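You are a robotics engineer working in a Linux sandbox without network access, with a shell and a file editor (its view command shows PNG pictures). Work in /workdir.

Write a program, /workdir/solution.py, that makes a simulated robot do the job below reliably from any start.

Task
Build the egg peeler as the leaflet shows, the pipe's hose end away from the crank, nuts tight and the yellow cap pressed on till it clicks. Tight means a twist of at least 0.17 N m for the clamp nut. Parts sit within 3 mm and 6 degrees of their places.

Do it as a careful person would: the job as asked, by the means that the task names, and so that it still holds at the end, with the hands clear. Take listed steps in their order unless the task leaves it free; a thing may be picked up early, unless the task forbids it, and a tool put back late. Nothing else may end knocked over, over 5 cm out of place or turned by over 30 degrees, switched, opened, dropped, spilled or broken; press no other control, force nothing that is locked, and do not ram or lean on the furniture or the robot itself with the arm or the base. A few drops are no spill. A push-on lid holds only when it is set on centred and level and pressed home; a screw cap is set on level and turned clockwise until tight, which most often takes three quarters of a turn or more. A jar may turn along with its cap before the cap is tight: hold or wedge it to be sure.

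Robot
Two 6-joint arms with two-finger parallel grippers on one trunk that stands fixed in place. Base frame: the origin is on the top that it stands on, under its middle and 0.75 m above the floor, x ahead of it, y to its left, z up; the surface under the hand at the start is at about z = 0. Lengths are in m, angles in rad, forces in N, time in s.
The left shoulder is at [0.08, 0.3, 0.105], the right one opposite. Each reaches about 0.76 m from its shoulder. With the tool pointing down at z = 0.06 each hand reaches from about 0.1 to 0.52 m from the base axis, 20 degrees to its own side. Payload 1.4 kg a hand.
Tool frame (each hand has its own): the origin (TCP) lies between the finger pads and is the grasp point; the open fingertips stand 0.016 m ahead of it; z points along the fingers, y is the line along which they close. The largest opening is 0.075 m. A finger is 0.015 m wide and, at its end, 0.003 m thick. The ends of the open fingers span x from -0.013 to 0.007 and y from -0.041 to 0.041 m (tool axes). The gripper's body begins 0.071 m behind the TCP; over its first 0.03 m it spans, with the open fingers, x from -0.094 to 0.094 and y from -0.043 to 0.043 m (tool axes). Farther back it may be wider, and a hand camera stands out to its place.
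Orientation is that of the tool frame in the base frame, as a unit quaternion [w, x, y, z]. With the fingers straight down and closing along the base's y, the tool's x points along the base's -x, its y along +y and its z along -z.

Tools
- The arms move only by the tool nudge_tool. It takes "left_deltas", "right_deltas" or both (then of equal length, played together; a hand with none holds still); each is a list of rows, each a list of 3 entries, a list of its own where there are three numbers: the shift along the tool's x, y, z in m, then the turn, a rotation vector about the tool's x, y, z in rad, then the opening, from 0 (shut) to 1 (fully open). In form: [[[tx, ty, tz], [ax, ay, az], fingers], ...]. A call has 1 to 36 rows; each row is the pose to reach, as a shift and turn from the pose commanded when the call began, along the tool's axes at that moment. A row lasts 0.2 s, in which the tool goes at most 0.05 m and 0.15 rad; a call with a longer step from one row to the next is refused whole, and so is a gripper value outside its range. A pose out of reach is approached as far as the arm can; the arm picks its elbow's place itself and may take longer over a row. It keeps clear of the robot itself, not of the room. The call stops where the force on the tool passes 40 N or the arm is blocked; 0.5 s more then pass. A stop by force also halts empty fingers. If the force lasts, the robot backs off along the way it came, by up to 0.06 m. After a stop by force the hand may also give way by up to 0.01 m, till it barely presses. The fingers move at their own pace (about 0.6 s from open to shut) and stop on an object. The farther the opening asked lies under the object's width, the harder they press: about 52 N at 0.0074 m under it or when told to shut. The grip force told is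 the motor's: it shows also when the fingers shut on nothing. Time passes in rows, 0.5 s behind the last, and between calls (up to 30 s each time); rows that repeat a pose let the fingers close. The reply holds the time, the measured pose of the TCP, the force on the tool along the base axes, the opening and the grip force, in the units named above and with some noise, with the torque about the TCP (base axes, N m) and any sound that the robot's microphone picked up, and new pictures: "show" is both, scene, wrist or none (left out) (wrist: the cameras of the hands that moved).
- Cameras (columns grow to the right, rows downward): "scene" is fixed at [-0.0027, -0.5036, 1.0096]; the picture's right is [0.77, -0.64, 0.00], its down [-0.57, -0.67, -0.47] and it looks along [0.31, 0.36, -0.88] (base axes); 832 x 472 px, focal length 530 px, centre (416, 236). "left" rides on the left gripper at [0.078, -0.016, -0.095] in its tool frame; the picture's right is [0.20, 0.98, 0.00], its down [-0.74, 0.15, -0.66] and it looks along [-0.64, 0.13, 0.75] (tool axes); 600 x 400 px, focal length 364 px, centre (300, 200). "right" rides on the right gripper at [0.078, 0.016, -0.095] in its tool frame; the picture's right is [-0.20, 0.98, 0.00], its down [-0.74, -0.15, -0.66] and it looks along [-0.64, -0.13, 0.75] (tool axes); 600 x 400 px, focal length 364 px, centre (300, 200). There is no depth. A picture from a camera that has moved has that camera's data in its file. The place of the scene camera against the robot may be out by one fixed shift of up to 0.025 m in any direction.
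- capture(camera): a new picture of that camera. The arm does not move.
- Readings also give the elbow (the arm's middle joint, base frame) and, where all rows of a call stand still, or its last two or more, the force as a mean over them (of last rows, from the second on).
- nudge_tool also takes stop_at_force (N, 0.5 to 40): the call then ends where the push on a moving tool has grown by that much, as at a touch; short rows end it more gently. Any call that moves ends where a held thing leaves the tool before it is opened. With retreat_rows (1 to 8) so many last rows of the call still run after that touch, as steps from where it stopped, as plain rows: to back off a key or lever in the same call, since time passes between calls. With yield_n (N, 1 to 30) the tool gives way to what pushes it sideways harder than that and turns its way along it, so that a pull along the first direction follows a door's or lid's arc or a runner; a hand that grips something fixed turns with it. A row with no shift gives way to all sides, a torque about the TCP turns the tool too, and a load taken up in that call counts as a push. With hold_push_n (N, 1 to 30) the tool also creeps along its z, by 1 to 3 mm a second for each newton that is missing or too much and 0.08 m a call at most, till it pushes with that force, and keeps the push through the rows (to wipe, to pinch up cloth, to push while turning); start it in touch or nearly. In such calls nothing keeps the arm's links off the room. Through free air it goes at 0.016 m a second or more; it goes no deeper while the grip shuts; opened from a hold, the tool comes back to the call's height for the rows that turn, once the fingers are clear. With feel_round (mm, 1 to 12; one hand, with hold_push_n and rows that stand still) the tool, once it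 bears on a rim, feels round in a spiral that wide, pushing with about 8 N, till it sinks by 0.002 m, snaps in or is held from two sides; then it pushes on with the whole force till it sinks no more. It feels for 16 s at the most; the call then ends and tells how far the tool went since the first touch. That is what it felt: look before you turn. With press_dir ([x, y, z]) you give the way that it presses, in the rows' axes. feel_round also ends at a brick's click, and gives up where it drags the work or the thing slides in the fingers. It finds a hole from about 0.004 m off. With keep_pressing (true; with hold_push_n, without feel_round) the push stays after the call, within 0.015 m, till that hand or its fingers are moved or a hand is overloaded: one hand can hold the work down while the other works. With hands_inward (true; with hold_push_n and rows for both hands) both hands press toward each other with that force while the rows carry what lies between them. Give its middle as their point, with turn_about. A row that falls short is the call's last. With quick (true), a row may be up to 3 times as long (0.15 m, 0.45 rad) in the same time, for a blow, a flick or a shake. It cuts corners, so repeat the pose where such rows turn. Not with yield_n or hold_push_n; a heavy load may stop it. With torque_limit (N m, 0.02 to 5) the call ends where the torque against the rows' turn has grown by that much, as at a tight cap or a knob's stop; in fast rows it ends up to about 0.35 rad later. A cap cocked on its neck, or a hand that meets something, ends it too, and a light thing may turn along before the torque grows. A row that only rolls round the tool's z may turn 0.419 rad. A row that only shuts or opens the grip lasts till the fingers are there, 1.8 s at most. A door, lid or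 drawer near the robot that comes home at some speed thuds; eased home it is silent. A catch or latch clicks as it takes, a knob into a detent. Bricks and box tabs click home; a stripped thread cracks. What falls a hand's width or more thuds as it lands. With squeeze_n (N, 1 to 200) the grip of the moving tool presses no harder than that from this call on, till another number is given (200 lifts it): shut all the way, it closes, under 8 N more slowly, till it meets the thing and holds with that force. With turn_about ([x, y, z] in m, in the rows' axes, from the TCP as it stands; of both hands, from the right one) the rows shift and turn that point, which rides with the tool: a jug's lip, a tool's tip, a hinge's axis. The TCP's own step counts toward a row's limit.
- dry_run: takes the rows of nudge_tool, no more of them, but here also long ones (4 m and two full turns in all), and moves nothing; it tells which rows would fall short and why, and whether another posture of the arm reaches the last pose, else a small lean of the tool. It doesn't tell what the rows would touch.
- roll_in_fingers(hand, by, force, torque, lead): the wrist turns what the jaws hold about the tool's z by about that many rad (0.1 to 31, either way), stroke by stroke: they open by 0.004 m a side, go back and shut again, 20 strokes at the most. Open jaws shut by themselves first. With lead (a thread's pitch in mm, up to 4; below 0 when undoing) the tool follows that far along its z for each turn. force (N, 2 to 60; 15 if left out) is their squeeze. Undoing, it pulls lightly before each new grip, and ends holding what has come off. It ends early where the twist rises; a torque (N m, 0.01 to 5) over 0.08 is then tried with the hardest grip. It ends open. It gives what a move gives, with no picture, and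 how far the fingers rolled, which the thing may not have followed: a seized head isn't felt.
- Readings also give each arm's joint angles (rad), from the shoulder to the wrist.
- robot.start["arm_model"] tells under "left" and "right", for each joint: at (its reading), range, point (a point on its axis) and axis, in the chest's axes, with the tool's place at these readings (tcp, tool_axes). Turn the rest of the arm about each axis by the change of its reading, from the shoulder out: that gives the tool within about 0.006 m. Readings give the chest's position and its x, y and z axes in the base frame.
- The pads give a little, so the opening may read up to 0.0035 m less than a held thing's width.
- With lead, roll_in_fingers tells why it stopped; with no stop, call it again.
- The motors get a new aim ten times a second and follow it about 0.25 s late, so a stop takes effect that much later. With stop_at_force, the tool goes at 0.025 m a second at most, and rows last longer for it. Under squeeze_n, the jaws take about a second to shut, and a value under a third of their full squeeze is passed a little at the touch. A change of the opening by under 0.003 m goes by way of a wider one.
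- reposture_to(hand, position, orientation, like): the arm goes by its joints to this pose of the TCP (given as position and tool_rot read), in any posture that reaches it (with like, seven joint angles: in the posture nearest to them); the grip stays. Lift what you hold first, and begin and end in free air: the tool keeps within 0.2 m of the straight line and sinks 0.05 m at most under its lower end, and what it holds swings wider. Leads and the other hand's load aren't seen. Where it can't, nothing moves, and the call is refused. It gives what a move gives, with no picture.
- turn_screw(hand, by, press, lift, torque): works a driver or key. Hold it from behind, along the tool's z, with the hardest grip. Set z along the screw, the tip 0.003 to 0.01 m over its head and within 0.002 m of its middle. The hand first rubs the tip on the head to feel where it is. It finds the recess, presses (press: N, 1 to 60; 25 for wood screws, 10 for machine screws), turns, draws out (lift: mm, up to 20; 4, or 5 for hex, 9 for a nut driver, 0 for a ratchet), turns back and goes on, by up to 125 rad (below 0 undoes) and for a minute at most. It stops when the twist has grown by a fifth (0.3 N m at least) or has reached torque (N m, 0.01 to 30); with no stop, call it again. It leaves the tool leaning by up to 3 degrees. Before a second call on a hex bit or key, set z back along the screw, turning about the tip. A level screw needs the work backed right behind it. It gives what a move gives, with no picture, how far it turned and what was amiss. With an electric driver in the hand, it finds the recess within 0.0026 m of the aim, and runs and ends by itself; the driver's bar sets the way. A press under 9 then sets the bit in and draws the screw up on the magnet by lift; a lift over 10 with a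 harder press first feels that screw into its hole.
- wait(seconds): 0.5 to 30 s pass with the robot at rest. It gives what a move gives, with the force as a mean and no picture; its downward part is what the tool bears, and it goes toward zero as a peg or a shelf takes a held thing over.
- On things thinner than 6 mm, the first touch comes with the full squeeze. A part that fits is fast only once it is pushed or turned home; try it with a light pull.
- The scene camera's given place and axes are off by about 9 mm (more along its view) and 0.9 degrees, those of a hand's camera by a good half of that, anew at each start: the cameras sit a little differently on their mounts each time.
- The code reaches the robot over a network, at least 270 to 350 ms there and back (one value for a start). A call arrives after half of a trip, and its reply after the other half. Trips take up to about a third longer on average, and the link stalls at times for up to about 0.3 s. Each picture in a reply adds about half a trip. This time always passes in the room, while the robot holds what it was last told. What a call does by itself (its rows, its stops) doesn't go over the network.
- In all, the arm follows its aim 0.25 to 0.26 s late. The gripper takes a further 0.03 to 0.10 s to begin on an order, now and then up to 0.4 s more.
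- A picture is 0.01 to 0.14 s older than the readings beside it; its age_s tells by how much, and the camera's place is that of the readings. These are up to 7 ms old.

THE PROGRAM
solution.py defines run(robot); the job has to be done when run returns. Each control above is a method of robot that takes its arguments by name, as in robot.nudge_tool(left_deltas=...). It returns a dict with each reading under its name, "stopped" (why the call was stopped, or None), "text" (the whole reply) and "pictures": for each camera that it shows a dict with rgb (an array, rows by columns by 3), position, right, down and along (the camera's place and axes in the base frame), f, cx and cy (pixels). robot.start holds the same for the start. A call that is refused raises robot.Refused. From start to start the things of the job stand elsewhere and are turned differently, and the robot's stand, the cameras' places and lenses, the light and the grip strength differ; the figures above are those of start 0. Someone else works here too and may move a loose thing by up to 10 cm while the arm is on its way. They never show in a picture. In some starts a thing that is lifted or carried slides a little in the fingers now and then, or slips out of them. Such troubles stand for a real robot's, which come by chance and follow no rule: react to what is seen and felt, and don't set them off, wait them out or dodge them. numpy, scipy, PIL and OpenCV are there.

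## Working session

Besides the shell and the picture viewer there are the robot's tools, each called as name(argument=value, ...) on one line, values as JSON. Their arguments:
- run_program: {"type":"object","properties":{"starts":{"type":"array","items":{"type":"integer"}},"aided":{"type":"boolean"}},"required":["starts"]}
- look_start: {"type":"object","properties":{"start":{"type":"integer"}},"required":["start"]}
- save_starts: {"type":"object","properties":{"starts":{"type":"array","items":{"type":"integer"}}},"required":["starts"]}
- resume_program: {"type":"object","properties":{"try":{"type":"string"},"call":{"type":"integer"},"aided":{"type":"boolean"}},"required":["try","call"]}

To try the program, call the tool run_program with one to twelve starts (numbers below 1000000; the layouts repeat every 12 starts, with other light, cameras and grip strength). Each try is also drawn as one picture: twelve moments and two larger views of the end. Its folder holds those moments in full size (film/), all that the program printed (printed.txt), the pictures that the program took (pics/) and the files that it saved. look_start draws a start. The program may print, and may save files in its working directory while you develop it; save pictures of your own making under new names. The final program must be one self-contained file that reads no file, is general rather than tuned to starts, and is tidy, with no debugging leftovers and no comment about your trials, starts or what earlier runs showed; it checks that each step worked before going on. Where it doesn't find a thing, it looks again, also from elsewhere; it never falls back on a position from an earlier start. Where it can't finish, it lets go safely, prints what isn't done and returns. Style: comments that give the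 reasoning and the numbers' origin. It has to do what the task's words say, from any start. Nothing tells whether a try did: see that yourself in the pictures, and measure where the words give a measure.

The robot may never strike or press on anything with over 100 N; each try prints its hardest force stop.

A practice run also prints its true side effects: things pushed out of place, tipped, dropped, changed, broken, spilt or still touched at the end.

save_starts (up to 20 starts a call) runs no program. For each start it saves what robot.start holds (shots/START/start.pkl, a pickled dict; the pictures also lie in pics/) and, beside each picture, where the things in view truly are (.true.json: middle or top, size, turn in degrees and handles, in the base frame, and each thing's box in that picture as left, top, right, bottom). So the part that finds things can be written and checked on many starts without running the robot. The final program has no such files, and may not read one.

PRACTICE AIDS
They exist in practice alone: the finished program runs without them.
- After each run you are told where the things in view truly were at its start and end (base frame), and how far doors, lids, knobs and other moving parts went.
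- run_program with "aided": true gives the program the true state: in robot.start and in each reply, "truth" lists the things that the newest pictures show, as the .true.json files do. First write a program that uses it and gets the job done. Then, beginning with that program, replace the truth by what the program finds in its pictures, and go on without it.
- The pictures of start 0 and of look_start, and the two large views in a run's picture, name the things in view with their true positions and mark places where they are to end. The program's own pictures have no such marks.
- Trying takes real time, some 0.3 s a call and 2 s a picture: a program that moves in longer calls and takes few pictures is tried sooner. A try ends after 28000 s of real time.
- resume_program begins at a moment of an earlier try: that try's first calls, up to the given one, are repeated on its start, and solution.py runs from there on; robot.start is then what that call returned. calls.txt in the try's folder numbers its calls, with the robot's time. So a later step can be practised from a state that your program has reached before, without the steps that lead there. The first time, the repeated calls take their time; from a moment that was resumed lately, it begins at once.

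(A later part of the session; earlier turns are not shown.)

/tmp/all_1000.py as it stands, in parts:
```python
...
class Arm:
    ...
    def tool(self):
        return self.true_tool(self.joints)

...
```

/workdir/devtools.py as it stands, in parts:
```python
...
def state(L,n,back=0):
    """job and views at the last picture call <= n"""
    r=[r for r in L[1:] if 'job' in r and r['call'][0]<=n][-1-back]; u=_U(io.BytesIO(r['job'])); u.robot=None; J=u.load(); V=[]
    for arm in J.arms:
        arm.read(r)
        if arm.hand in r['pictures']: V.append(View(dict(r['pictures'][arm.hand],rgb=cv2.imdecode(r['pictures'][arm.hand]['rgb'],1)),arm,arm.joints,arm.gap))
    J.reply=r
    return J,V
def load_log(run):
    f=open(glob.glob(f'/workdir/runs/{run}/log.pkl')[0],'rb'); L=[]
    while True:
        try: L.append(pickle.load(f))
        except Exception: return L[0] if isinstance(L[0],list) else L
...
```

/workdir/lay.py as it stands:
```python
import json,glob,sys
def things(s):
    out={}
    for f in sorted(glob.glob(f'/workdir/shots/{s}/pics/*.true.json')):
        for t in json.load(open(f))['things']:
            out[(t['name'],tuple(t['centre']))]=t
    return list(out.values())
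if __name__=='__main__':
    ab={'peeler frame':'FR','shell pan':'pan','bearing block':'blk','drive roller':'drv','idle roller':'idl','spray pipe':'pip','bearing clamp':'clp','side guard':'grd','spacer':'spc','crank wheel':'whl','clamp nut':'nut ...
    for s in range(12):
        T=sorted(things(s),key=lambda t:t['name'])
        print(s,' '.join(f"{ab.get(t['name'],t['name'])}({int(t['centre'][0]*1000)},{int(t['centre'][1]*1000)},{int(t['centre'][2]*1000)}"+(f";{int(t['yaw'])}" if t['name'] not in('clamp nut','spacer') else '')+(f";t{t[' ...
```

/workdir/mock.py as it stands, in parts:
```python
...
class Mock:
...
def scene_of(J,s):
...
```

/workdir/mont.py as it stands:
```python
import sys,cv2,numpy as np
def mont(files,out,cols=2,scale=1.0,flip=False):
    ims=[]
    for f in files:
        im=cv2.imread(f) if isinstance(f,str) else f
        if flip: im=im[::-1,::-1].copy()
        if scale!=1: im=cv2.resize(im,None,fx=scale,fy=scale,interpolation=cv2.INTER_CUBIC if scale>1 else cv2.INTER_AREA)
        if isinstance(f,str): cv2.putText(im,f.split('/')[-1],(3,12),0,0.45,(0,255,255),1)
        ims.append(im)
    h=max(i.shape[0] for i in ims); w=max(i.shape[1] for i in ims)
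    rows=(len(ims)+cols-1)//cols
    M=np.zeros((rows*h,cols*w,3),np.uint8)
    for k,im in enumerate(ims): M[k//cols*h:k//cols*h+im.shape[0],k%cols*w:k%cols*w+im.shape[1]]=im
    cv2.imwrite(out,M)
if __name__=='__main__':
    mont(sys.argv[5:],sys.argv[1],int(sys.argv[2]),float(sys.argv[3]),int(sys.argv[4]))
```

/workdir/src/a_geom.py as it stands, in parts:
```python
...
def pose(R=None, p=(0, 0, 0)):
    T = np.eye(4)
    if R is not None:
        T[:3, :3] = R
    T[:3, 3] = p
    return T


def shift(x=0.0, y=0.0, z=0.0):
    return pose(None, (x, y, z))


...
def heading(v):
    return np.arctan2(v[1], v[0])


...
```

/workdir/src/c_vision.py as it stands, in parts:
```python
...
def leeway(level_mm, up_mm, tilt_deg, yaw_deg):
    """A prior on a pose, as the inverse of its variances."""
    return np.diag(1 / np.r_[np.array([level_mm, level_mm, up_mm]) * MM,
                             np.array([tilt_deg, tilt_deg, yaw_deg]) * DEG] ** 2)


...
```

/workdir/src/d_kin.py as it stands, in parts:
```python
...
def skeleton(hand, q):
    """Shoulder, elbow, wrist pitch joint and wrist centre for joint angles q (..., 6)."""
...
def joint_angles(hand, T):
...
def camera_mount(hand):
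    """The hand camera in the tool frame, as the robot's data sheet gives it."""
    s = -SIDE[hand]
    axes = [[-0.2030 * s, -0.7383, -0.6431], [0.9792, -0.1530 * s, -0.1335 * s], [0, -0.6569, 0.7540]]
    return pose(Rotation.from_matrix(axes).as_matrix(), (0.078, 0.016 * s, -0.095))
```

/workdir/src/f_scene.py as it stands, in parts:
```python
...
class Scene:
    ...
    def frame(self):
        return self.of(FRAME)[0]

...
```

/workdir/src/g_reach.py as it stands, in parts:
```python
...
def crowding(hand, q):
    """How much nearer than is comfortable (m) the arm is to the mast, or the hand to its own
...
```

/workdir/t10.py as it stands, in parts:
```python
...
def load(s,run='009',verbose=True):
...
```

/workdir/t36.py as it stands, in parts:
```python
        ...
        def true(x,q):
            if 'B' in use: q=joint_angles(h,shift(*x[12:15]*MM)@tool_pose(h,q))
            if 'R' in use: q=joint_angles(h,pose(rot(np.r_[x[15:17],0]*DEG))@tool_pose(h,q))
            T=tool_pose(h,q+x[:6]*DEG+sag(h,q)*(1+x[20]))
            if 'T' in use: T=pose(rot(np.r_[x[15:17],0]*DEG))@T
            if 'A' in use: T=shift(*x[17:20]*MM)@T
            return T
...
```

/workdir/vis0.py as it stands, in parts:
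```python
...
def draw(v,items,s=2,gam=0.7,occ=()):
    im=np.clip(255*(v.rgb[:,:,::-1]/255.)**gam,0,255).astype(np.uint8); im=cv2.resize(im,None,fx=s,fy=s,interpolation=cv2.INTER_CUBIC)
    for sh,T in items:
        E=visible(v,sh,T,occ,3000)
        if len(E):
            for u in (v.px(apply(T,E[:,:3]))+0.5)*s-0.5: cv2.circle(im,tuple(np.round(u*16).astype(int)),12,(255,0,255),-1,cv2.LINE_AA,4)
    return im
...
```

```bash
cd /workdir; cat src/c_vision.py
```

```text
# ---------------------------------------------------------------- the gripper as the camera sees it

# Corners of one finger's outline in the tool frame (mm), with y counted from its pad.
FINGER_OUTLINE = np.array([(-52.7, 2.27, -37.45), (-7.04, -0.39, 13.75), (4.67, 0.19, 16.38),
                           (5.92, 2.58, 16.25), (6.21, 7.4, -11.79), (6.36, 22.69, -48.73)])
FINGER_TIP = [(-7, 0, 14), (5, 0, 16.3), (-7, 2.6, 14), (6, 2.6, 16.3),
              (-30, 0, -12), (6.2, 0, -12), (-30, 4, -12), (6.2, 7.4, -12)]
FINGER_ROOT = FINGER_TIP[4:] + [(-82, 0, -70), (6.4, 0, -70), (-82, 8, -70), (6.4, 32, -70)]
FINGER = {side: Shape([hull(np.array(corners) * [1, side, 1]) for corners in (FINGER_TIP, FINGER_ROOT)])
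          for side in BOTH}


def fingers_at(tool, gap):
    return [(FINGER[side], tool @ shift(y=side * gap / 2)) for side in BOTH]


class FingerOutline:
    """The edges of the open fingers that stand out against any background."""

    def __init__(self, gap):
        corners = [(FINGER_OUTLINE * [1, side, 1]) * MM + [0, side * gap / 2, 0] for side in BOTH]
        self.edges = np.vstack([line_points(a, b) for row in corners for a, b in zip(row, row[1:])])

    def outline(self, eye):
        return self.edges

    def hides(self, X, eye):
        return np.zeros(len(X), bool)


# ---------------------------------------------------------------- pictures

# Colours as (hue, spread of hue, least saturation). Hue and saturation are the angle and the
# length of (log red/green, log blue/green), which do not depend on the brightness.
HUES = {"green": (-140, 28, 0.18), "yellow": (-80, 15, 0.42), "orange": (-46, 14, 0.68),
        "copper": (-44, 18, 0.55), "blue": (128, 28, 0.25), "red": (-6, 22, 0.35),
        "teal": (174, 22, 0.16), "wood": (-52, 16, 0.3)}


def ramp(x, low, high):
    return np.clip((x - low) / (high - low), 0, 1)


def gradients(image):
    """Gradients of brightness and of two colour differences, relative to the local brightness."""
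    image = cv2.GaussianBlur(image, (0, 0), 0.7)
    grey = image.mean(axis=2)
    layers = np.dstack([grey, image[..., 0] - image[..., 1], image[..., 2] - image[..., 1]])
    level = 32 * (cv2.GaussianBlur(grey, (0, 0), 6) + 30)[..., None]  # 32: the Scharr kernel's gain
    return cv2.Scharr(layers, -1, 1, 0) / level, cv2.Scharr(layers, -1, 0, 1) / level


def edge_maps(gx, gy, spread):
    """For eight directions, how clearly (0 to 1) an edge facing that way lies near each pixel."""
    xx, xy, yy = (gx ** 2).sum(2), (gx * gy).sum(2), (gy ** 2).sum(2)
    maps = []
    for angle in np.arange(8) * np.pi / 8:
        c, s = np.float32([np.cos(angle), np.sin(angle)])
        along = np.maximum(xx * c * c + 2 * xy * c * s + yy * s * s, 0)
        power = along * (along / (xx + yy + 1e-9)) ** 6
        near = cv2.dilate(power / (power + 0.035 ** 2), np.ones((spread, spread), np.uint8))
        maps.append(cv2.GaussianBlur(near, (0, 0), spread / 3))
    return np.array(maps)


def direction_bin(normal):
    return np.round(np.arctan2(normal[..., 1], normal[..., 0]) * 8 / np.pi).astype(int) % 8


class View:
    """A picture of a hand camera, with the joint angles and the opening that it was taken at."""

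    def __init__(self, picture, arm, joints, gap):
        self.arm, self.joints, self.gap = arm, joints, gap
        self.focal = picture["f"]
        self.centre = np.array([picture["cx"], picture["cy"]]) - 0.5
        image = picture["rgb"].astype(np.float32)
        self.height, self.width = image.shape[:2]
        # The table fills much of every picture and is grey: it gives the white balance.
        sample = image[::4, ::4].reshape(-1, 3) + 1
        grey = sample.mean(axis=1)
        plain = (np.ptp(sample, axis=1) < 0.25 * grey) & (grey > 50)
        if plain.sum() > 200:
            image /= np.median(sample[plain] / grey[plain, None], axis=0)
        self.image = image
        self.gx, self.gy = gradients(image)
        self.refresh()

    def refresh(self):
        """Take the camera's place from the arm's present calibration."""
        self.tool = self.arm.true_tool(self.joints)
        self.pose = self.tool @ self.arm.mount
        self.eye = self.pose[:3, 3]
        self.fingers = fingers_at(self.tool, self.gap)

    def local(self, X):
        return (X - self.eye) @ self.pose[:3, :3]

    def pixels(self, X):
        X = self.local(X)
        return self.centre + self.focal * X[..., :2] / np.maximum(X[..., 2:], 1e-3)

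    def frames(self, X):
        """Whether points fall into the picture; its lowest tenth shows the gripper's body."""
        u, v = np.moveaxis(self.pixels(X), -1, 0)
        return (u > 3) & (u < self.width - 4) & (v > 3) & (v < 0.9 * self.height)

    def shows(self, X, hiders=()):
        clear = self.frames(X)
        for shape, T in [*self.fingers, *hiders]:
            if clear.any():
                back = inv(T)
                clear[clear] = ~shape.hides(apply(back, X[clear]), apply(back, self.eye), 0.7 * MM)
        return clear

    def edges_of(self, shape, T, hiders=(), most=1200):
        """The shape's edge points that are in sight, and their share of those facing the camera."""
        eye = apply(inv(T), self.eye)
        edges = shape.outline(eye)
        framed = self.frames(apply(T, edges[:, :3]))
        edges = thinned(edges[framed], most)
        edges = edges[~shape.hides(edges[:, :3], eye)]
        clear = self.shows(apply(T, edges[:, :3]), hiders)
        return edges[clear], framed.mean() * clear.sum() / max(len(edges), 1)

    def normals(self, X, tangents):
        """In the picture: unit normals of edges, and how little each edge is foreshortened."""
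        X, tangents = self.local(X), tangents @ self.pose[:3, :3]
        along = tangents[:, :2] - X[:, :2] / X[:, 2:] * tangents[:, 2:]
        length = np.linalg.norm(along, axis=1) + 1e-9
        return np.c_[-along[:, 1], along[:, 0]] / length[:, None], np.minimum(length, 1)

    def crossings(self, uv, normal, reach):
        """Edges met along each normal: their offsets in pixels and their clearness, 0 to 1."""
        steps = np.arange(-reach, reach + 0.01, 0.5)
        us, vs = (np.float32(uv[:, [k]] + normal[:, [k]] * steps) for k in (0, 1))
        gx, gy = (cv2.remap(g, us, vs, cv2.INTER_LINEAR) for g in (self.gx, self.gy))
        along = ((gx * normal[:, 0, None, None] + gy * normal[:, 1, None, None]) ** 2).sum(2)
        g = np.sqrt(along) * (along / ((gx ** 2 + gy ** 2).sum(2) + 1e-9)) ** 2
        before, g, after = g[:, :-2], g[:, 1:-1], g[:, 2:]
        peak = (g > before) & (g >= after)
        vertex = (before - after) / np.minimum(before - 2 * g + after, -1e-9)
        return steps[1:-1] + 0.25 * np.where(peak, vertex, 0), peak * g ** 2 / (g ** 2 + 0.03 ** 2)

    def colour_at(self, X, colour):
        uv = np.round(self.pixels(X)).astype(int)
        return likeness(self.image[uv[:, 1], uv[:, 0]], colour)


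def likeness(rgb, colour):
    """How well, from 0 to 1, pixels agree with a named colour."""
    a, b = (np.log((rgb[..., k] + 8) / (rgb[..., 1] + 8)) for k in (0, 2))
    saturation, grey = np.hypot(a, b), rgb.mean(axis=-1)
    if colour == "pale":
        return ramp(saturation, 0.36, 0.24) * ramp(grey, 45, 95)
    if colour == "dark":
        return ramp(saturation, 0.3, 0.18) * ramp(grey, 150, 100)
    hue, spread, least = HUES[colour]
    off = np.abs(wrap(np.arctan2(b, a) - hue * DEG)) / DEG
    return ramp(off, 1.4 * spread, spread) * ramp(saturation, 0.8 * least, least)


# ---------------------------------------------------------------- fitting a model to a picture

Match = namedtuple("Match", "pose score share certainty")


def leeway(level_mm, up_mm, tilt_deg, yaw_deg):
    """A prior on a pose, as the inverse of its variances."""
    return np.diag(1 / np.r_[np.array([level_mm, level_mm, up_mm]) * MM,
                             np.array([tilt_deg, tilt_deg, yaw_deg]) * DEG] ** 2)


def fit(view, shape, T, prior, blurs=(4, 2.5, 1.5, 0.8), hiders=(), expected=None):
    """Move a model until its edges lie on the picture's. Each edge point is drawn to the edges
    within about `blur` pixels; narrowing that step by step sheds the wrong ones."""
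    expected = T if expected is None else expected
    for blur in blurs:
        edges, share = view.edges_of(shape, T, hiders)
        if len(edges) < 10:
            return Match(T, 0.0, 0.0, np.zeros((6, 6)))
        X = apply(T, edges[:, :3])
        start = view.pixels(X)
        normal, length = view.normals(X, edges[:, 3:] @ T[:3, :3].T)
        offsets, clearness = view.crossings(start, normal, np.ceil(2.5 * blur + 1))
        for _ in range(4):
            X = apply(T, edges[:, :3])
            moved = ((view.pixels(X) - start) * normal).sum(1)
            pull = clearness * np.exp(-0.5 * ((offsets - moved[:, None]) / blur) ** 2)
            total = pull.sum(1) + 1e-9
            error = (pull * offsets).sum(1) / total - moved
            weight = total / (total + 0.15) * length * pull.max(1) / (2 * blur) ** 2
            local = view.local(X)
            slope = np.c_[normal, -(normal * local[:, :2]).sum(1) / local[:, 2]]
            slope = slope * view.focal / local[:, 2:] @ view.pose[:3, :3].T
            J = np.c_[slope, np.cross(X - T[:3, 3], slope)]
            certainty = (J * weight[:, None]).T @ J
            T = nudged(T, np.linalg.solve(certainty + prior,
                                          J.T @ (weight * error) + prior @ gap_between(expected, T)))
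    return Match(T, (pull.max(1) * length).sum() / length.sum(), share, certainty)


def slid(view, shape, T, reach, hiders=()):
    """T, shifted across the line of sight by up to `reach` to where most of its edges find one."""
    edges, _ = view.edges_of(shape, T, hiders, 400)
    if len(edges) < 10:
        return T
    X = apply(T, edges[:, :3])
    uv, depth = view.pixels(X), view.local(X)[:, 2].mean()
    normal, length = view.normals(X, edges[:, 3:] @ T[:3, :3].T)
    n = int(np.ceil(reach * view.focal / depth))
    low = np.maximum(uv.min(0).astype(int) - n - 4, 0)
    window = np.s_[low[1]:int(uv[:, 1].max()) + n + 5, low[0]:int(uv[:, 0].max()) + n + 5]
    maps = np.pad(edge_maps(view.gx[window], view.gy[window], 3), ((0, 0), (n, n), (n, n)),
                  constant_values=0.2)
    total = np.zeros((2 * n + 1, 2 * n + 1))
    for (u, v), k, weight in zip(np.round(uv - low).astype(int), direction_bin(normal), length):
        total += weight * maps[k, v:v + 2 * n + 1, u:u + 2 * n + 1]
    row, column = np.unravel_index(total.argmax(), total.shape)
    return shift(*view.pose[:3, :2] @ np.array([column - n, row - n]) * depth / view.focal) @ T


def measure_mount(view):
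    """Where the camera sits on the gripper, from the outline of the open fingers."""
    outline = FingerOutline(view.gap)
    X = apply(view.tool, outline.edges[:, :3])
    inside = view.frames(X)
    X = X[inside]
    normal, _ = view.normals(X, outline.edges[inside, 3:] @ view.tool[:3, :3].T)
    maps = edge_maps(view.gx, view.gy, 3)
    shifts = np.array(list(itertools.product(np.arange(-18, 18.1, 1.5), repeat=3))) * MM
    uv = np.round(view.pixels(X[::2] + shifts[:, None])).astype(int)
    uv = np.clip(uv, 0, [view.width - 1, view.height - 1])
    best = shifts[maps[direction_bin(normal[::2]), uv[..., 1], uv[..., 0]].mean(1).argmax()]
    view.fingers = []
    match = fit(view, outline, shift(*best) @ view.tool, leeway(5, 5, 0.3, 0.3), (3, 2, 1, 0.8))
    return inv(match.pose) @ view.pose, match.score


# ---------------------------------------------------------------- searching a picture

AREA_LOW, AREA_HIGH = np.array([-0.08, -0.8]), np.array([0.8, 0.8])  # all that the arms can reach
SEARCH_HEIGHT = 0.012
TILE = 32


class Overhead:
    """A picture redrawn as from straight above. There a thing keeps its size and, within one
    tile, its look wherever it lies, so a template can be slid over it cheaply."""

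    def __init__(self, view, hiders=()):
        self.view = view
        self.low = np.maximum(view.eye[:2] - 0.52, AREA_LOW)
        high = np.minimum(view.eye[:2] + 0.52, AREA_HIGH)
        xs, ys = (self.low[k] + MM * np.arange((high[k] - self.low[k]) // (4 * MM) * 4) for k in (0, 1))
        X = np.stack([*np.meshgrid(xs, ys), np.full((len(ys), len(xs)), SEARCH_HEIGHT)], -1)
        uv = np.float32(view.pixels(X))
        image = cv2.remap(view.image, uv[..., 0], uv[..., 1], cv2.INTER_LINEAR,
                          borderMode=cv2.BORDER_REPLICATE)
        coarse = X[::4, ::4]
        clear = view.shows(coarse.reshape(-1, 3), hiders).reshape(coarse.shape[:2])
        self.clear = cv2.erode(np.uint8(clear), np.ones((3, 3), np.uint8)).repeat(2, 0).repeat(2, 1) > 0
        self.image = image[::2, ::2].copy()
        self.edges = edge_maps(*gradients(image), 3)[:, ::2, ::2].copy()
        self.found = {}

    def layers(self, colour, step):
        """Eight edge maps and one of the colour, in cells of `step` times 2 mm. What is out of
        sight counts a little, as it speaks neither for nor against."""
        maps = np.concatenate([self.edges, likeness(self.image, colour)[None]])
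        if step > 1:
            maps = np.array([cv2.dilate(m, np.ones((2 * step - 1,) * 2, np.uint8)) for m in maps])
        maps = np.where(self.clear, maps, 0.28)[:, ::step, ::step]
        return np.uint8(255 * maps)

    def search(self, kind, rest):
        """Rough poses of things of this kind that lie in its rest of that number, as (score, pose)."""
        if (kind, rest) not in self.found:
            found = self._search(kind, kind.rests[rest])
            self.found[kind, rest] = sorted(found, key=lambda entry: -entry[0])[:3 + 3 * kind.count]
        return self.found[kind, rest]

    def _search(self, kind, rest):
        step = 2 if kind.radius > 0.14 else 1
        cell = 2 * MM * step
        layers = self.layers(kind.colour, step)
        margin = int(1.6 * kind.radius / cell) + 2 * TILE
        windows = sliding_window_view(np.pad(layers, ((0, 0), (margin, margin), (margin, margin)),
                                             constant_values=70), (TILE, TILE), axis=(1, 2))
        # Only tiles are tried around which there is some of the thing's colour next to edges.
        hint = np.float32((layers[8] > 128) & (layers[:8].max(0) > 150))
        hint = cv2.boxFilter(hint, -1, (TILE + int(0.7 * kind.radius / cell),) * 2, normalize=False)
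        found = []
        for row, column in itertools.product(*(range(0, n - TILE // 2, TILE) for n in hint.shape)):
            middle = np.r_[self.low + cell * (np.array([column, row]) + TILE // 2), 0]
            if hint[row + TILE // 2, column + TILE // 2] < 0.8 * kind.radius / cell:
                continue
            poses = shift(*middle) @ headings_of(kind, rest, cell)
            scores = np.array([self._slide(kind, T, windows, cell, margin) for T in poses])
            for _ in range(min(kind.count, 3)):
                k, v, u = np.unravel_index(scores.argmax(), scores.shape)
                place = shift(cell * (u - TILE // 2), cell * (v - TILE // 2))
                found.append((scores[k, v, u], place @ poses[k]))
                scores[:, max(v - 7, 0):v + 8, max(u - 7, 0):u + 8] = 0
        return found

    def _slide(self, kind, T, windows, cell, margin):
        eye = self.view.eye
        edges = facing_edges(kind, apply(inv(T), eye))
        X = apply(T, np.vstack([edges[:, :3], edges[:, :3] + MM * edges[:, 3:], kind.shape.body]))
        xy = eye[:2] + (X[:, :2] - eye[:2]) * (SEARCH_HEIGHT - eye[2]) / (X[:, 2:] - eye[2])
        n = len(edges)
        along = xy[n:2 * n] - xy[:n]
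        cells = np.round((xy - self.low) / cell).astype(int) + margin - TILE // 2
        cells = np.clip(cells, 0, np.array(windows.shape[2:0:-1]) - 1)
        outline = windows[direction_bin(along[:, ::-1] * [-1, 1]), cells[:n, 1], cells[:n, 0]]
        colour = windows[8, cells[2 * n:, 1], cells[2 * n:, 0]]
        return (outline.sum(0, np.uint16) / (255 * n)
                * (0.4 + 0.6 * colour.sum(0, np.uint16) / (255 * len(colour))))


def headings_of(kind, rest, cell):
    """A way of lying, turned in steps that move the thing's ends by under two cells."""
    if kind.spin is not None and abs(rest[2, :3] @ kind.spin) > 0.99:
        return rest[None]
    if kind.facing:
        return turns(2, np.arange(-30, 31, 3) * DEG) @ rest
    span = np.pi if any(rest[2, :3] @ twin[:3, :3] @ rest[2, :3] > 0.99 for twin in kind.twins[1:]) \
        else 2 * np.pi
    n = int(np.ceil(span * kind.radius / (2.6 * cell)))
    return turns(2, np.arange(n) * span / n) @ rest


FACING_EDGES = {}


def facing_edges(kind, eye):
    """Up to 80 edge points seen from about that direction; kept, as many directions recur."""
    direction = np.round(unit(eye) * 5)
    key = (kind.name, *direction)
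    if key not in FACING_EDGES:
        eye = 0.4 * unit(direction)
        edges = kind.shape.outline(eye)
        edges = thinned(edges, 500)
        edges = edges[~kind.shape.hides(edges[:, :3], eye) & (np.abs(edges[:, 3:] @ unit(eye)) < 0.85)]
        FACING_EDGES[key] = thinned(edges, 80)
    return FACING_EDGES[key]
```

```bash
cd /workdir; python - <<'E'
import cv2,numpy as np,mont
fs=['430','437','443','450','653','570']
ims=[]
for f in fs:
    import glob
    p=glob.glob(f'runs/024_start1/pics/{f}_*.png')[0]; im=cv2.imread(p)[90:290,190:430]; im=cv2.resize(im,None,fx=2,fy=2,interpolation=cv2.INTER_CUBIC); im=np.uint8(255*(im/255.)**0.7); cv2.putText(im,f,(3,15),0,0.5,(0,255,255),1); ims.append(im)
mont.mont(ims,'v/a.png',3)
E
```

```text
Traceback (most recent call last):
  File "<stdin>", line 6, in <module>
IndexError: list index out of range
```

View /workdir/v/a.png

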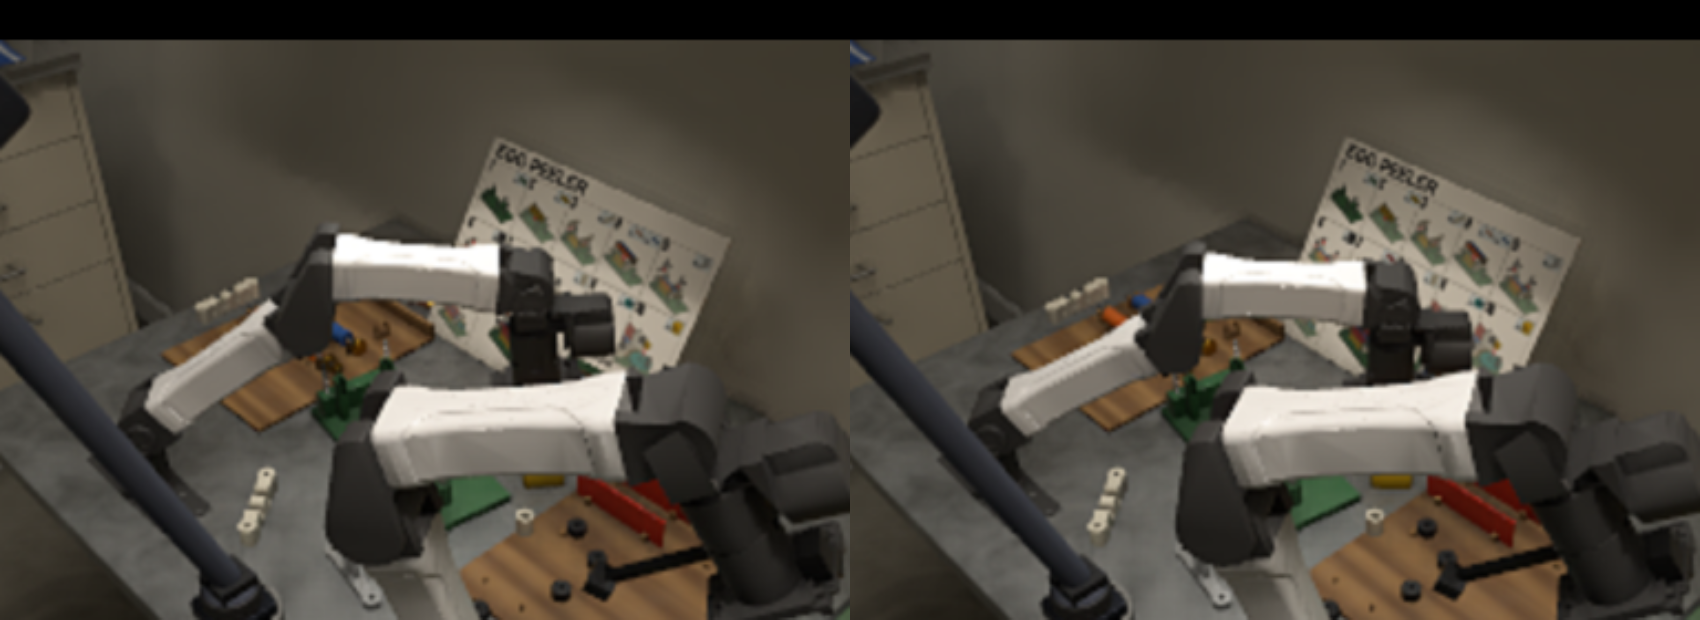

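```bash
cd /workdir; ls runs/024_start1/pics | grep png | awk -F_ '$1>425' | tr '\n' ' '; cat runs/024_start1/pics/744_left.json | head -c 600
```

```text
428_right.png 430_right.png 435_right.png 437_right.png 441_right.png 446_right.png 450_left.png 452_left.png 462_left.png 469_left.png 471_left.png 475_left.png 477_left.png 487_left.png 490_left.png 497_left.png 503_left.png 508_left.png 511_left.png 515_left.png 519_left.png 525_left.png 527_left.png 531_left.png 535_left.png 539_left.png 541_left.png 545_left.png 549_left.png 553_left.png 555_left.png 557_left.png 562_left.png 564_left.png 567_left.png 576_right.png 579_right.png 588_right.png 595_right.png 598_right.png 603_right.png 608_right.png 610_right.png 614_right.png 616_right.png 627_right.png 629_right.png 635_right.png 641_right.png 646_right.png 648_right.png 652_right.png 654_right.png 668_left.png 670_left.png 679_right.png 682_right.png 695_left.png 698_right.png 702_left.png 705_right.png 711_left.png 713_left.png 723_left.png 729_left.png 734_left.png 739_left.png 744_left.png {"position": [0.3857, 0.1215, 0.2415], "right": [-0.9892, 0.1175, 0.0876], "down": [0.1187, 0.9929, 0.0076], "along": [-0.0861, 0.018, -0.9961], "f": 364.0, "cx": 300.0, "cy": 200.0, "age_s": 0.037}
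```

```bash
cd /workdir; python - <<'E'
import cv2,numpy as np,mont,glob
fs=['490','497','503','511','723','635']
ims=[]
for f in fs:
    p=glob.glob(f'runs/024_start1/pics/{f}_*.png')[0]; im=cv2.imread(p)[110:270,210:400]; im=cv2.resize(im,None,fx=2.2,fy=2.2,interpolation=cv2.INTER_CUBIC); im=np.uint8(255*(im/255.)**0.7); cv2.putText(im,f,(3,15),0,0.5,(0,255,255),1); ims.append(im)
mont.mont(ims,'v/a.png',3)
E
```

```text
(no output)
```

View /workdir/v/a.png

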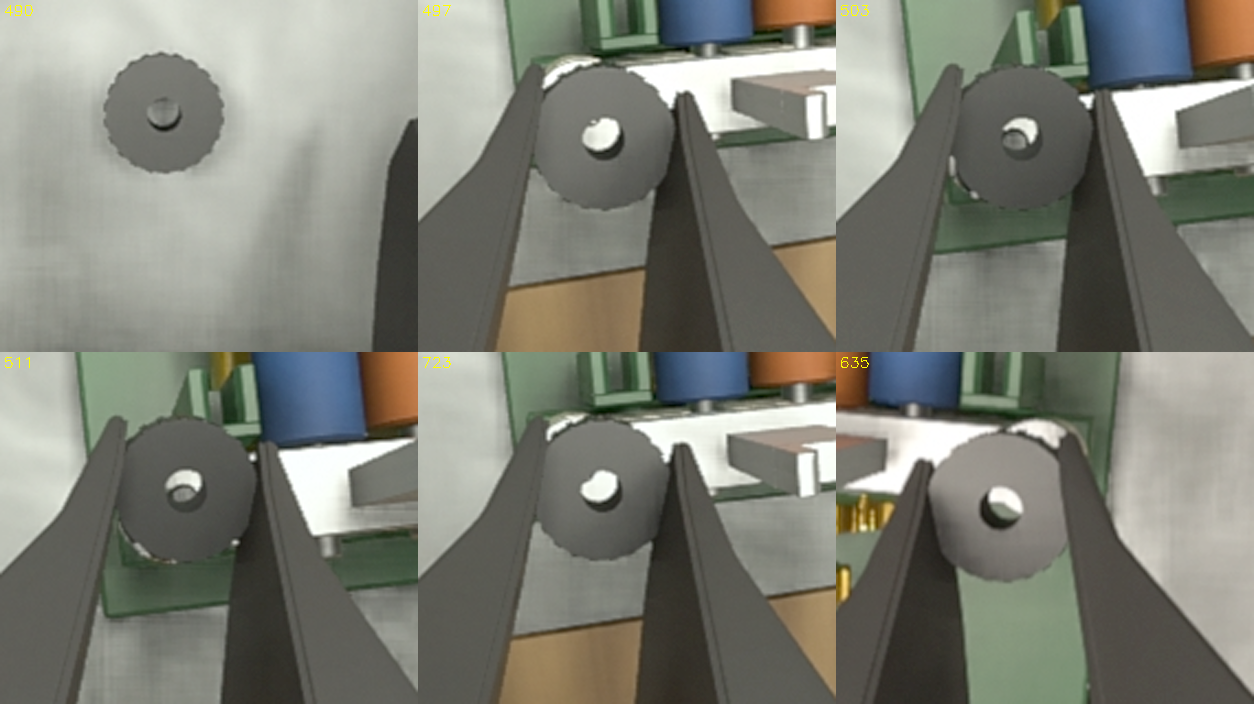

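```bash
cd /workdir; cat > t39.py <<'E'
from devtools import *
import mock,json
R=mock.Mock(1); J=Job(R); mock.scene_of(J,1); print([(t.kind.name[:9],(t.place*1000).round().tolist()) for t in J.scene.things if t.kind in (FRAME,LEAFLET,TRAY)],heading(J.scene.frame.pose[:,0])/DEG)
for n in (679,682):
    c=json.load(open(f'runs/024_start1/pics/{n}_right.json')); C=pose(Rotation.from_matrix(np.transpose([c['right'],c['down'],c['along']])).as_matrix(),c['position']); T=C@inv(camera_mount('right'))
    for dz in (0,-0.03):
        q=joint_angles('right',shift(z=dz)@T); print(q,(skeleton('right',q)*1000).round().tolist(),(T[:3,3]*1000).round(),T[:3,0],crowding('right',q))
E
python t39.py; grep -v '  frame' runs/024_start2/notes.txt | cut -c1-140 | head -48; ls runs/024_start2
```

```text
[('frame', [330.0, -5.0, 0.0]), ('leaflet', [555.0, 0.0, 0.0]), ('tray', [380.0, -320.0, 0.0]), ('tray', [364.0, 311.0, 0.0])] -90.0
[0.71 0.09 2.08 1.48 0.05 0.  ] [[75.0, -287.0, 105.0], [93.0, -272.0, 368.0], [273.0, -119.0, 279.0], [245.0, -142.0, 214.0]] [ 159. -226.   91.] [-0.67 -0.56  0.49] 0.002726163353332728
[0.71 0.14 2.16 1.36 0.05 0.  ] [[75.0, -287.0, 105.0], [103.0, -264.0, 366.0], [273.0, -119.0, 249.0], [245.0, -142.0, 184.0]] [ 159. -226.   91.] [-0.67 -0.56  0.49] 0.009877398700264203
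[ 0.72  0.3   2.14  1.39  0.05 -0.  ] [[75.0, -287.0, 105.0], [134.0, -234.0, 357.0], [287.0, -100.0, 208.0], [252.0, -131.0, 150.0]] [ 152. -229.   50.] [-0.58 -0.51  0.64] 0.008821402455716637
[ 0.72  0.38  2.18  1.27  0.05 -0.  ] [[75.0, -287.0, 105.0], [149.0, -222.0, 350.0], [287.0, -100.0, 178.0], [252.0, -131.0, 120.0]] [ 152. -229.   50.] [-0.58 -0.51  0.64] 0.004401894142569737
38 181 SURVEYED [('frame', 332, 106, 0.0), ('tray', 380, -222, np.float64(0.69)), ('tray', 382, 409, np.float64(0.69)), ('roller', 372, 421,
41 195  see shell pan left 0.78 0.73 [-1.3 -2.1 0.1 -1.7 -1.2 0.1]
41 195 PICK shell pan left 0.36 [271.2 375.3 20.5] [-16.0 0.0 9.0] [0.3 -0.4 -10.0] False
43 198  see shell pan left 0.55 0.78 [-0.1 0.1 -2.7 1.9 -2.3 -1.1]
49 208  gap 53.30 54.00 off [0.2 -0.5 -0.3 0.2 0.1 0.0]
52 216   load 0.41 0.88 [-3.2 0.7 -0.7 -0.6 1.7 0.1]
60 230   load 0.42 0.89 [-0.1 0.1 0.1 -0.4 -0.1 0.0]
60 230   off [-0.0 0.1 0.2 0.1 -0.0 0.1]
61 234    !  stopped in row 6 (left hand): the force on the tool changed by as much as was asked; the commanded pose now lies on the row's l
61 234  down [-2.0 0.9 63.3 0.1 -0.1 0.2] [-0.1 0.5 -0.5] stopped in row 6 (left hand): the force on the tool changed 
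62 235   load 0.40 0.89 [0.2 -0.0 -0.3 0.2 -1.0 -0.1]
64 246  wriggled [-1.1 0.9 62.4 0.2 0.1 -0.2] [-0.5 0.5 2.6] 
65 248    !  stopped in row 8 (left hand): the force on the tool changed by as much as was asked; the commanded pose now lies on the row's l
65 248  down [-2.2 0.3 47.1 0.3 -0.1 0.0] [-0.8 -0.6 -0.6] stopped in row 8 (left hand): the force on the tool changed 
66 250   load 0.39 0.68 [2.8 -0.5 -4.7 1.4 -13.2 0.3]
68 254 TROUBLE the shell pan can't be fitted as it is held
71 259   load 0.54 0.73 [-0.6 -0.2 -0.0 3.2 2.3 -0.1]
74 274   load 0.55 0.72 [-0.0 0.1 0.1 0.3 0.0 0.0]
76 278   load 0.54 0.72 [0.0 0.0 -0.2 0.1 -0.3 0.0]
78 283 SET shell pan [460.0 0.0 14.0] [0.4 -1.6 2.8 -0.3 -0.8 -0.3] 
83 292  see shell pan left 0.81 0.54 [5.3 -3.1 -0.3 2.3 4.2 -0.6]
83 292 PICK shell pan left 3.28 [465.3 -3.1 13.7] [-16.0 -1.9 12.8] [1.2 -1.1 -9.9] False
85 295  see shell pan left 0.70 0.77 [0.3 -1.9 -1.9 -2.0 -3.7 0.3]
91 305  gap 56.50 54.00 off [0.4 -0.5 0.8 0.1 -0.1 0.3]
94 310 TROUBLE the fingers missed the shell pan
97 321  see shell pan left 0.77 0.73 [4.8 -4.4 1.3 -1.1 -0.7 -0.7]
97 321 PICK shell pan left 2.14 [470.4 -9.4 13.1] [30.0 -0.0 9.0] [0.0 -0.1 -10.0] False
99 324  see shell pan left 0.68 0.92 [-0.8 -1.6 -0.6 0.8 0.8 -0.1]
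103 331 TROUBLE the hand does not get where it should
107 338  see shell pan left 0.24 0.65 [-15.7 17.2 3.4 1.8 6.5 1.1]
107 338 TROUBLE the shell pan is not where it was
115 374  see shell pan left 0.79 0.69 [-0.1 1.7 3.1 1.9 3.8 -0.2]
115 374 PICK shell pan left 2.92 [463.5 -6.5 10.9] [2.0 -0.0 16.0] [-0.0 -0.1 -10.0] False
118 384  see shell pan left 0.67 0.59 [-2.9 -2.1 1.7 1.5 1.1 0.1]
122 391 TROUBLE the hand does not get where it should
125 396 TROUBLE a move was cut short: out of reach
127 399  see shell pan left 0.74 0.98 [-1.2 2.2 -0.7 -0.0 -0.4 0.0]
127 399 PICK shell pan left 4.38 [459.4 -6.4 11.9] [29.3 -0.0 9.3] [1.0 1.4 -9.8] False
129 402  see shell pan left 0.60 0.94 [0.3 0.4 0.5 -0.5 -0.9 0.2]
136 414  gap 2.30 54.00 off [-0.6 -0.3 -0.5 0.1 -0.0 -0.4]
139 420 TROUBLE the fingers missed the shell pan
142 431  see shell pan left 0.07 0.79 [9.1 -1.5 0.1 0.9 2.1 8.4]
142 431 TROUBLE the shell pan is not where it was
151 471  see shell pan left 0.82 0.72 [-2.3 -0.9 -0.2 -0.9 -1.3 -0.3]
151 471 PICK shell pan left 0.61 [432.5 27.3 11.8] [-16.0 0.0 9.0] [0.1 -0.1 -10.0] False
153 474  see shell pan left 0.70 0.71 [3.0 -0.3 -1.1 -0.8 -1.1 0.0]
162 489  gap 2.10 54.00 off [0.1 0.2 -0.3 0.4 0.0 0.1]
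165 495 TROUBLE the fingers missed the shell pan
calls.txt
film
film.png
log.pkl
notes.txt
pics
printed.txt
solution.py
```

```bash
cd /workdir; cat > t40.py <<'E'
from devtools import *
import mont
L=load_log('024_start2'); ims=[]
for n in (43,60,66,85):
    J,V=state(L,n); v=V[0]; arm=v.arm; th=J.scene.of(PAN)[0]; T=v.tool@arm.hold if arm.load else th.pose
    m=fit(v,PAN.shape,T,leeway(3,3,3,3),(6,4,2.5,1.5,0.8)); print(n,m.score,m.share)
    ims.append(draw(v,[(PAN.shape,m.pose)],1.3,0.8))
mont.mont(ims,'v/a.png',2)
E
python t40.py
```

```text
43 0.5535688054208552 0.7792096219931272
60 0.42018301823085424 0.8885475342756936
66 0.30065413081233466 0.8327680726404852
85 0.7076035252566064 0.7714776632302406
```

View /workdir/v/a.png

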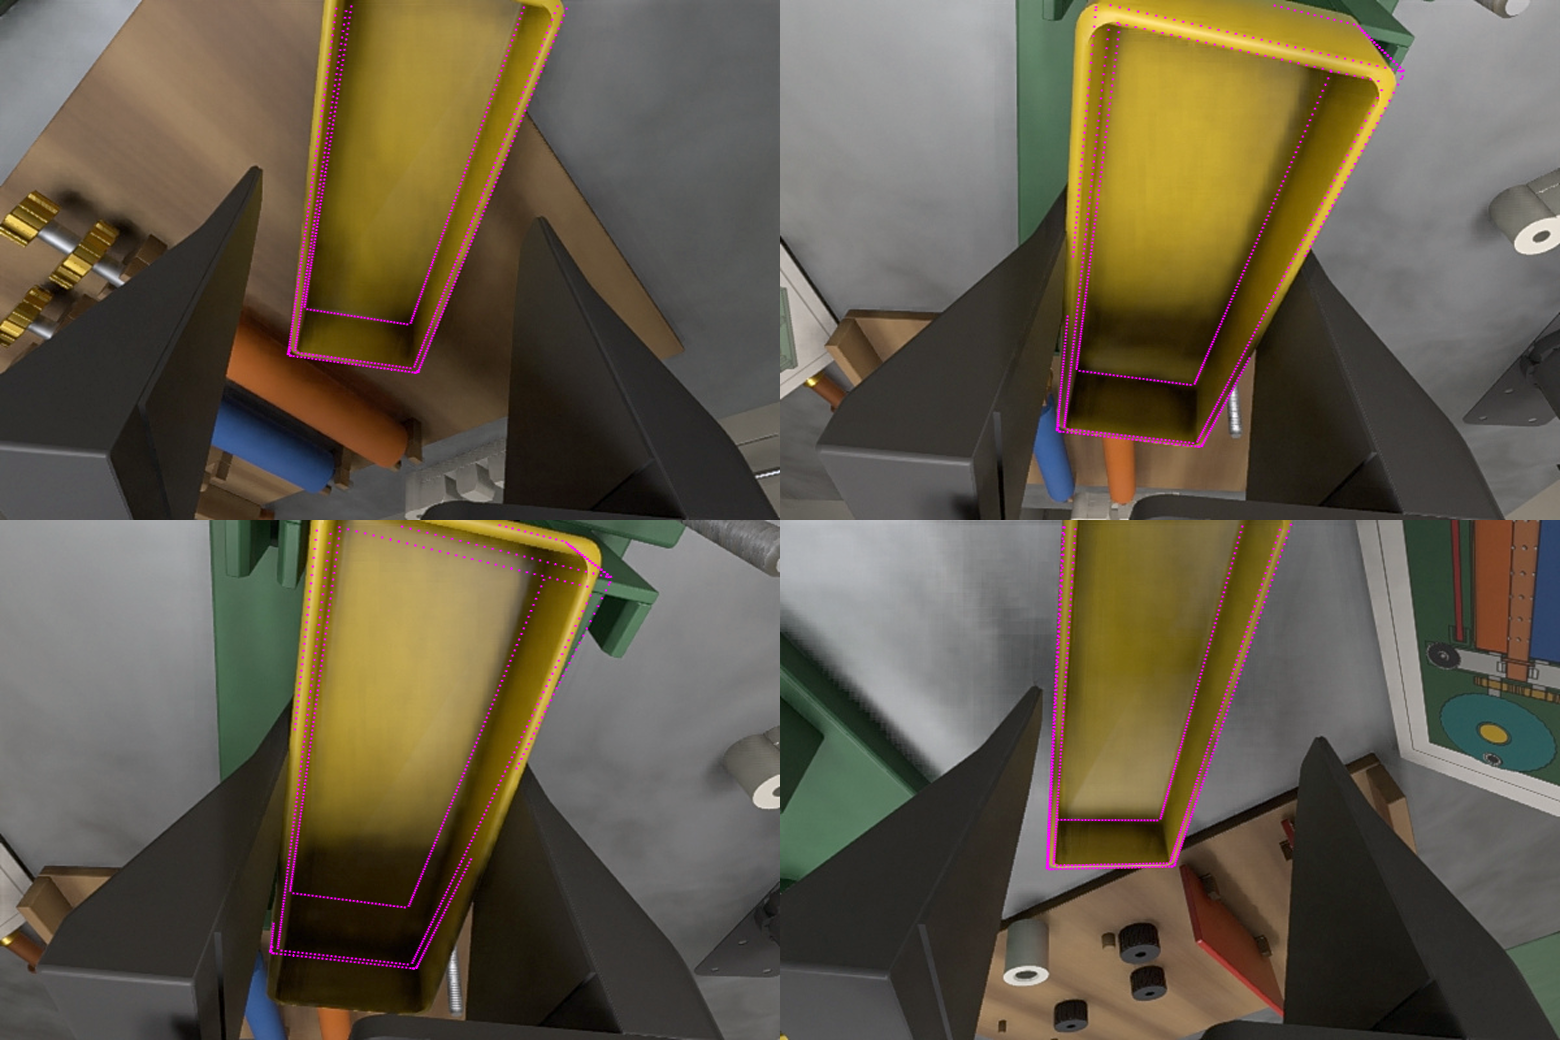

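```bash
cd /workdir; cat > t41.py <<'E'
from devtools import *
rows=[]
for run in ('025_start1','025_start2','024_start2'):
    L=load_log(run); prev=None; dirty={h:False for h in HANDS}
    L=[r for r in L[1:] if r['call'][1]!='dry_run']
    def q(r,h):
        a=np.array(r[h+'_joint angles'])[[0,1,3,4,5,6]]; w,x,y,z=r[h+'_tool_rot']; return joint_angles(h,pose(Rotation.from_quat([x,y,z,w]).as_matrix(),r[h+'_position']))
    for r0,r1,r2 in zip(L,L[1:],L[2:]):
        for h in HANDS:
            if r1.get('stopped') or any('out of reach' in k for k in r1): dirty[h]=True
            if h+'_deltas' in r1['rows'] and not dirty[h]:
                a0,a1=joint_angles(h,r1['aims'][h]),joint_angles(h,r2['aims'][h])
                if np.abs(a1-a0).max()>1e-5: rows.append((len(r1['rows'][h+'_deltas']),q(r0,h),q(r1,h),a0,a1))
n=np.array([r[0] for r in rows]); q0,q1,a0,a1=(np.array([r[k] for r in rows])/DEG for k in range(1,5)); print(len(n))
big=np.abs(a1-q0).max(1)
for j in range(6):
    d=(a1-q0)[:,j]; lead=(a1-q1)[:,j]*np.sign(d); out=[]
    for lo,hi in ((0,.1),(.1,.2),(.2,.3),(.3,.45),(.45,.7),(.7,1.2),(1.2,2.5),(2.5,8),(8,200)):
        k=(np.abs(d)>=lo)&(np.abs(d)<hi); out.append(f'{lo}:{lead[k].mean():.2f}±{lead[k].std():.2f}({k.sum()})' if k.sum() else '-')
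    print(j,'bias %.2f'%np.mean((a1-q1)[:,j]),' '.join(out))
E
python t41.py; python - <<'E'
import json,glob
for f in glob.glob('/workdir/shots/2/pics/*scene*.true.json')[:1]:
    d=json.load(open(f)); d=d if isinstance(d,list) else list(d.values())[0]
    print([t for t in d if 'pan' in t['name']])
E
```

```text
Traceback (most recent call last):
  File "/workdir/t41.py", line 11, in <module>
    if h+'_deltas' in r1['rows'] and not dirty[h]:
                      ~~^^^^^^^^
KeyError: 'rows'
Traceback (most recent call last):
  File "<stdin>", line 4, in <module>
TypeError: 'float' object is not iterable
```

```bash
cd /workdir; sed -i "s/,'024_start2')/)/" t41.py; python t41.py; python - <<'E'
import json,glob
for f in glob.glob('/workdir/shots/2/pics/*scene*.true.json')[:1]:
    d=json.load(open(f)); print([t for v in d.values() if isinstance(v,list) for t in v if isinstance(t,dict) and 'pan' in t['name']])
E
```

```text
255
0 bias -0.00 0:0.02±0.10(41) 0.1:0.04±0.10(29) 0.2:0.11±0.10(23) 0.3:0.12±0.09(32) 0.45:0.12±0.09(28) 0.7:0.15±0.10(25) 1.2:0.11±0.11(13) 2.5:0.17±0.17(4) 8:0.09±0.21(60)
1 bias 0.01 0:0.04±0.14(36) 0.1:0.06±0.13(34) 0.2:0.13±0.13(35) 0.3:0.22±0.12(27) 0.45:0.27±0.19(23) 0.7:0.22±0.22(23) 1.2:0.26±0.29(16) 2.5:0.07±0.13(14) 8:0.14±0.21(47)
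2 bias -0.01 0:0.05±0.30(36) 0.1:0.04±0.20(23) 0.2:0.00±0.31(28) 0.3:0.10±0.43(30) 0.45:0.13±0.48(34) 0.7:0.14±0.45(26) 1.2:0.13±0.24(15) 2.5:-0.01±0.14(15) 8:0.08±0.34(48)
3 bias -0.00 0:0.01±0.20(33) 0.1:0.08±0.24(28) 0.2:0.11±0.30(25) 0.3:0.12±0.23(33) 0.45:0.12±0.28(32) 0.7:0.17±0.28(30) 1.2:0.18±0.27(24) 2.5:0.14±0.21(22) 8:0.16±0.24(28)
4 bias -0.01 0:0.03±0.10(38) 0.1:0.06±0.15(35) 0.2:0.13±0.14(30) 0.3:0.17±0.14(22) 0.45:0.18±0.17(27) 0.7:0.18±0.16(26) 1.2:0.15±0.18(15) 2.5:0.20±0.17(9) 8:0.21±0.17(53)
5 bias 0.02 0:0.04±0.13(44) 0.1:0.04±0.13(31) 0.2:0.12±0.12(22) 0.3:0.16±0.16(26) 0.45:0.11±0.14(33) 0.7:0.20±0.13(17) 1.2:0.14±0.18(17) 2.5:0.15±0.10(8) 8:0.15±0.25(56)
[{'name': 'shell pan', 'centre': [0.27, 0.375, 0.022], 'size': [0.144, 0.054, 0.028], 'yaw': 39.0, 'tilt': 0, 'foot_top_z': [0.008, 0.036], 'box': [250, 176, 290, 222]}]
```

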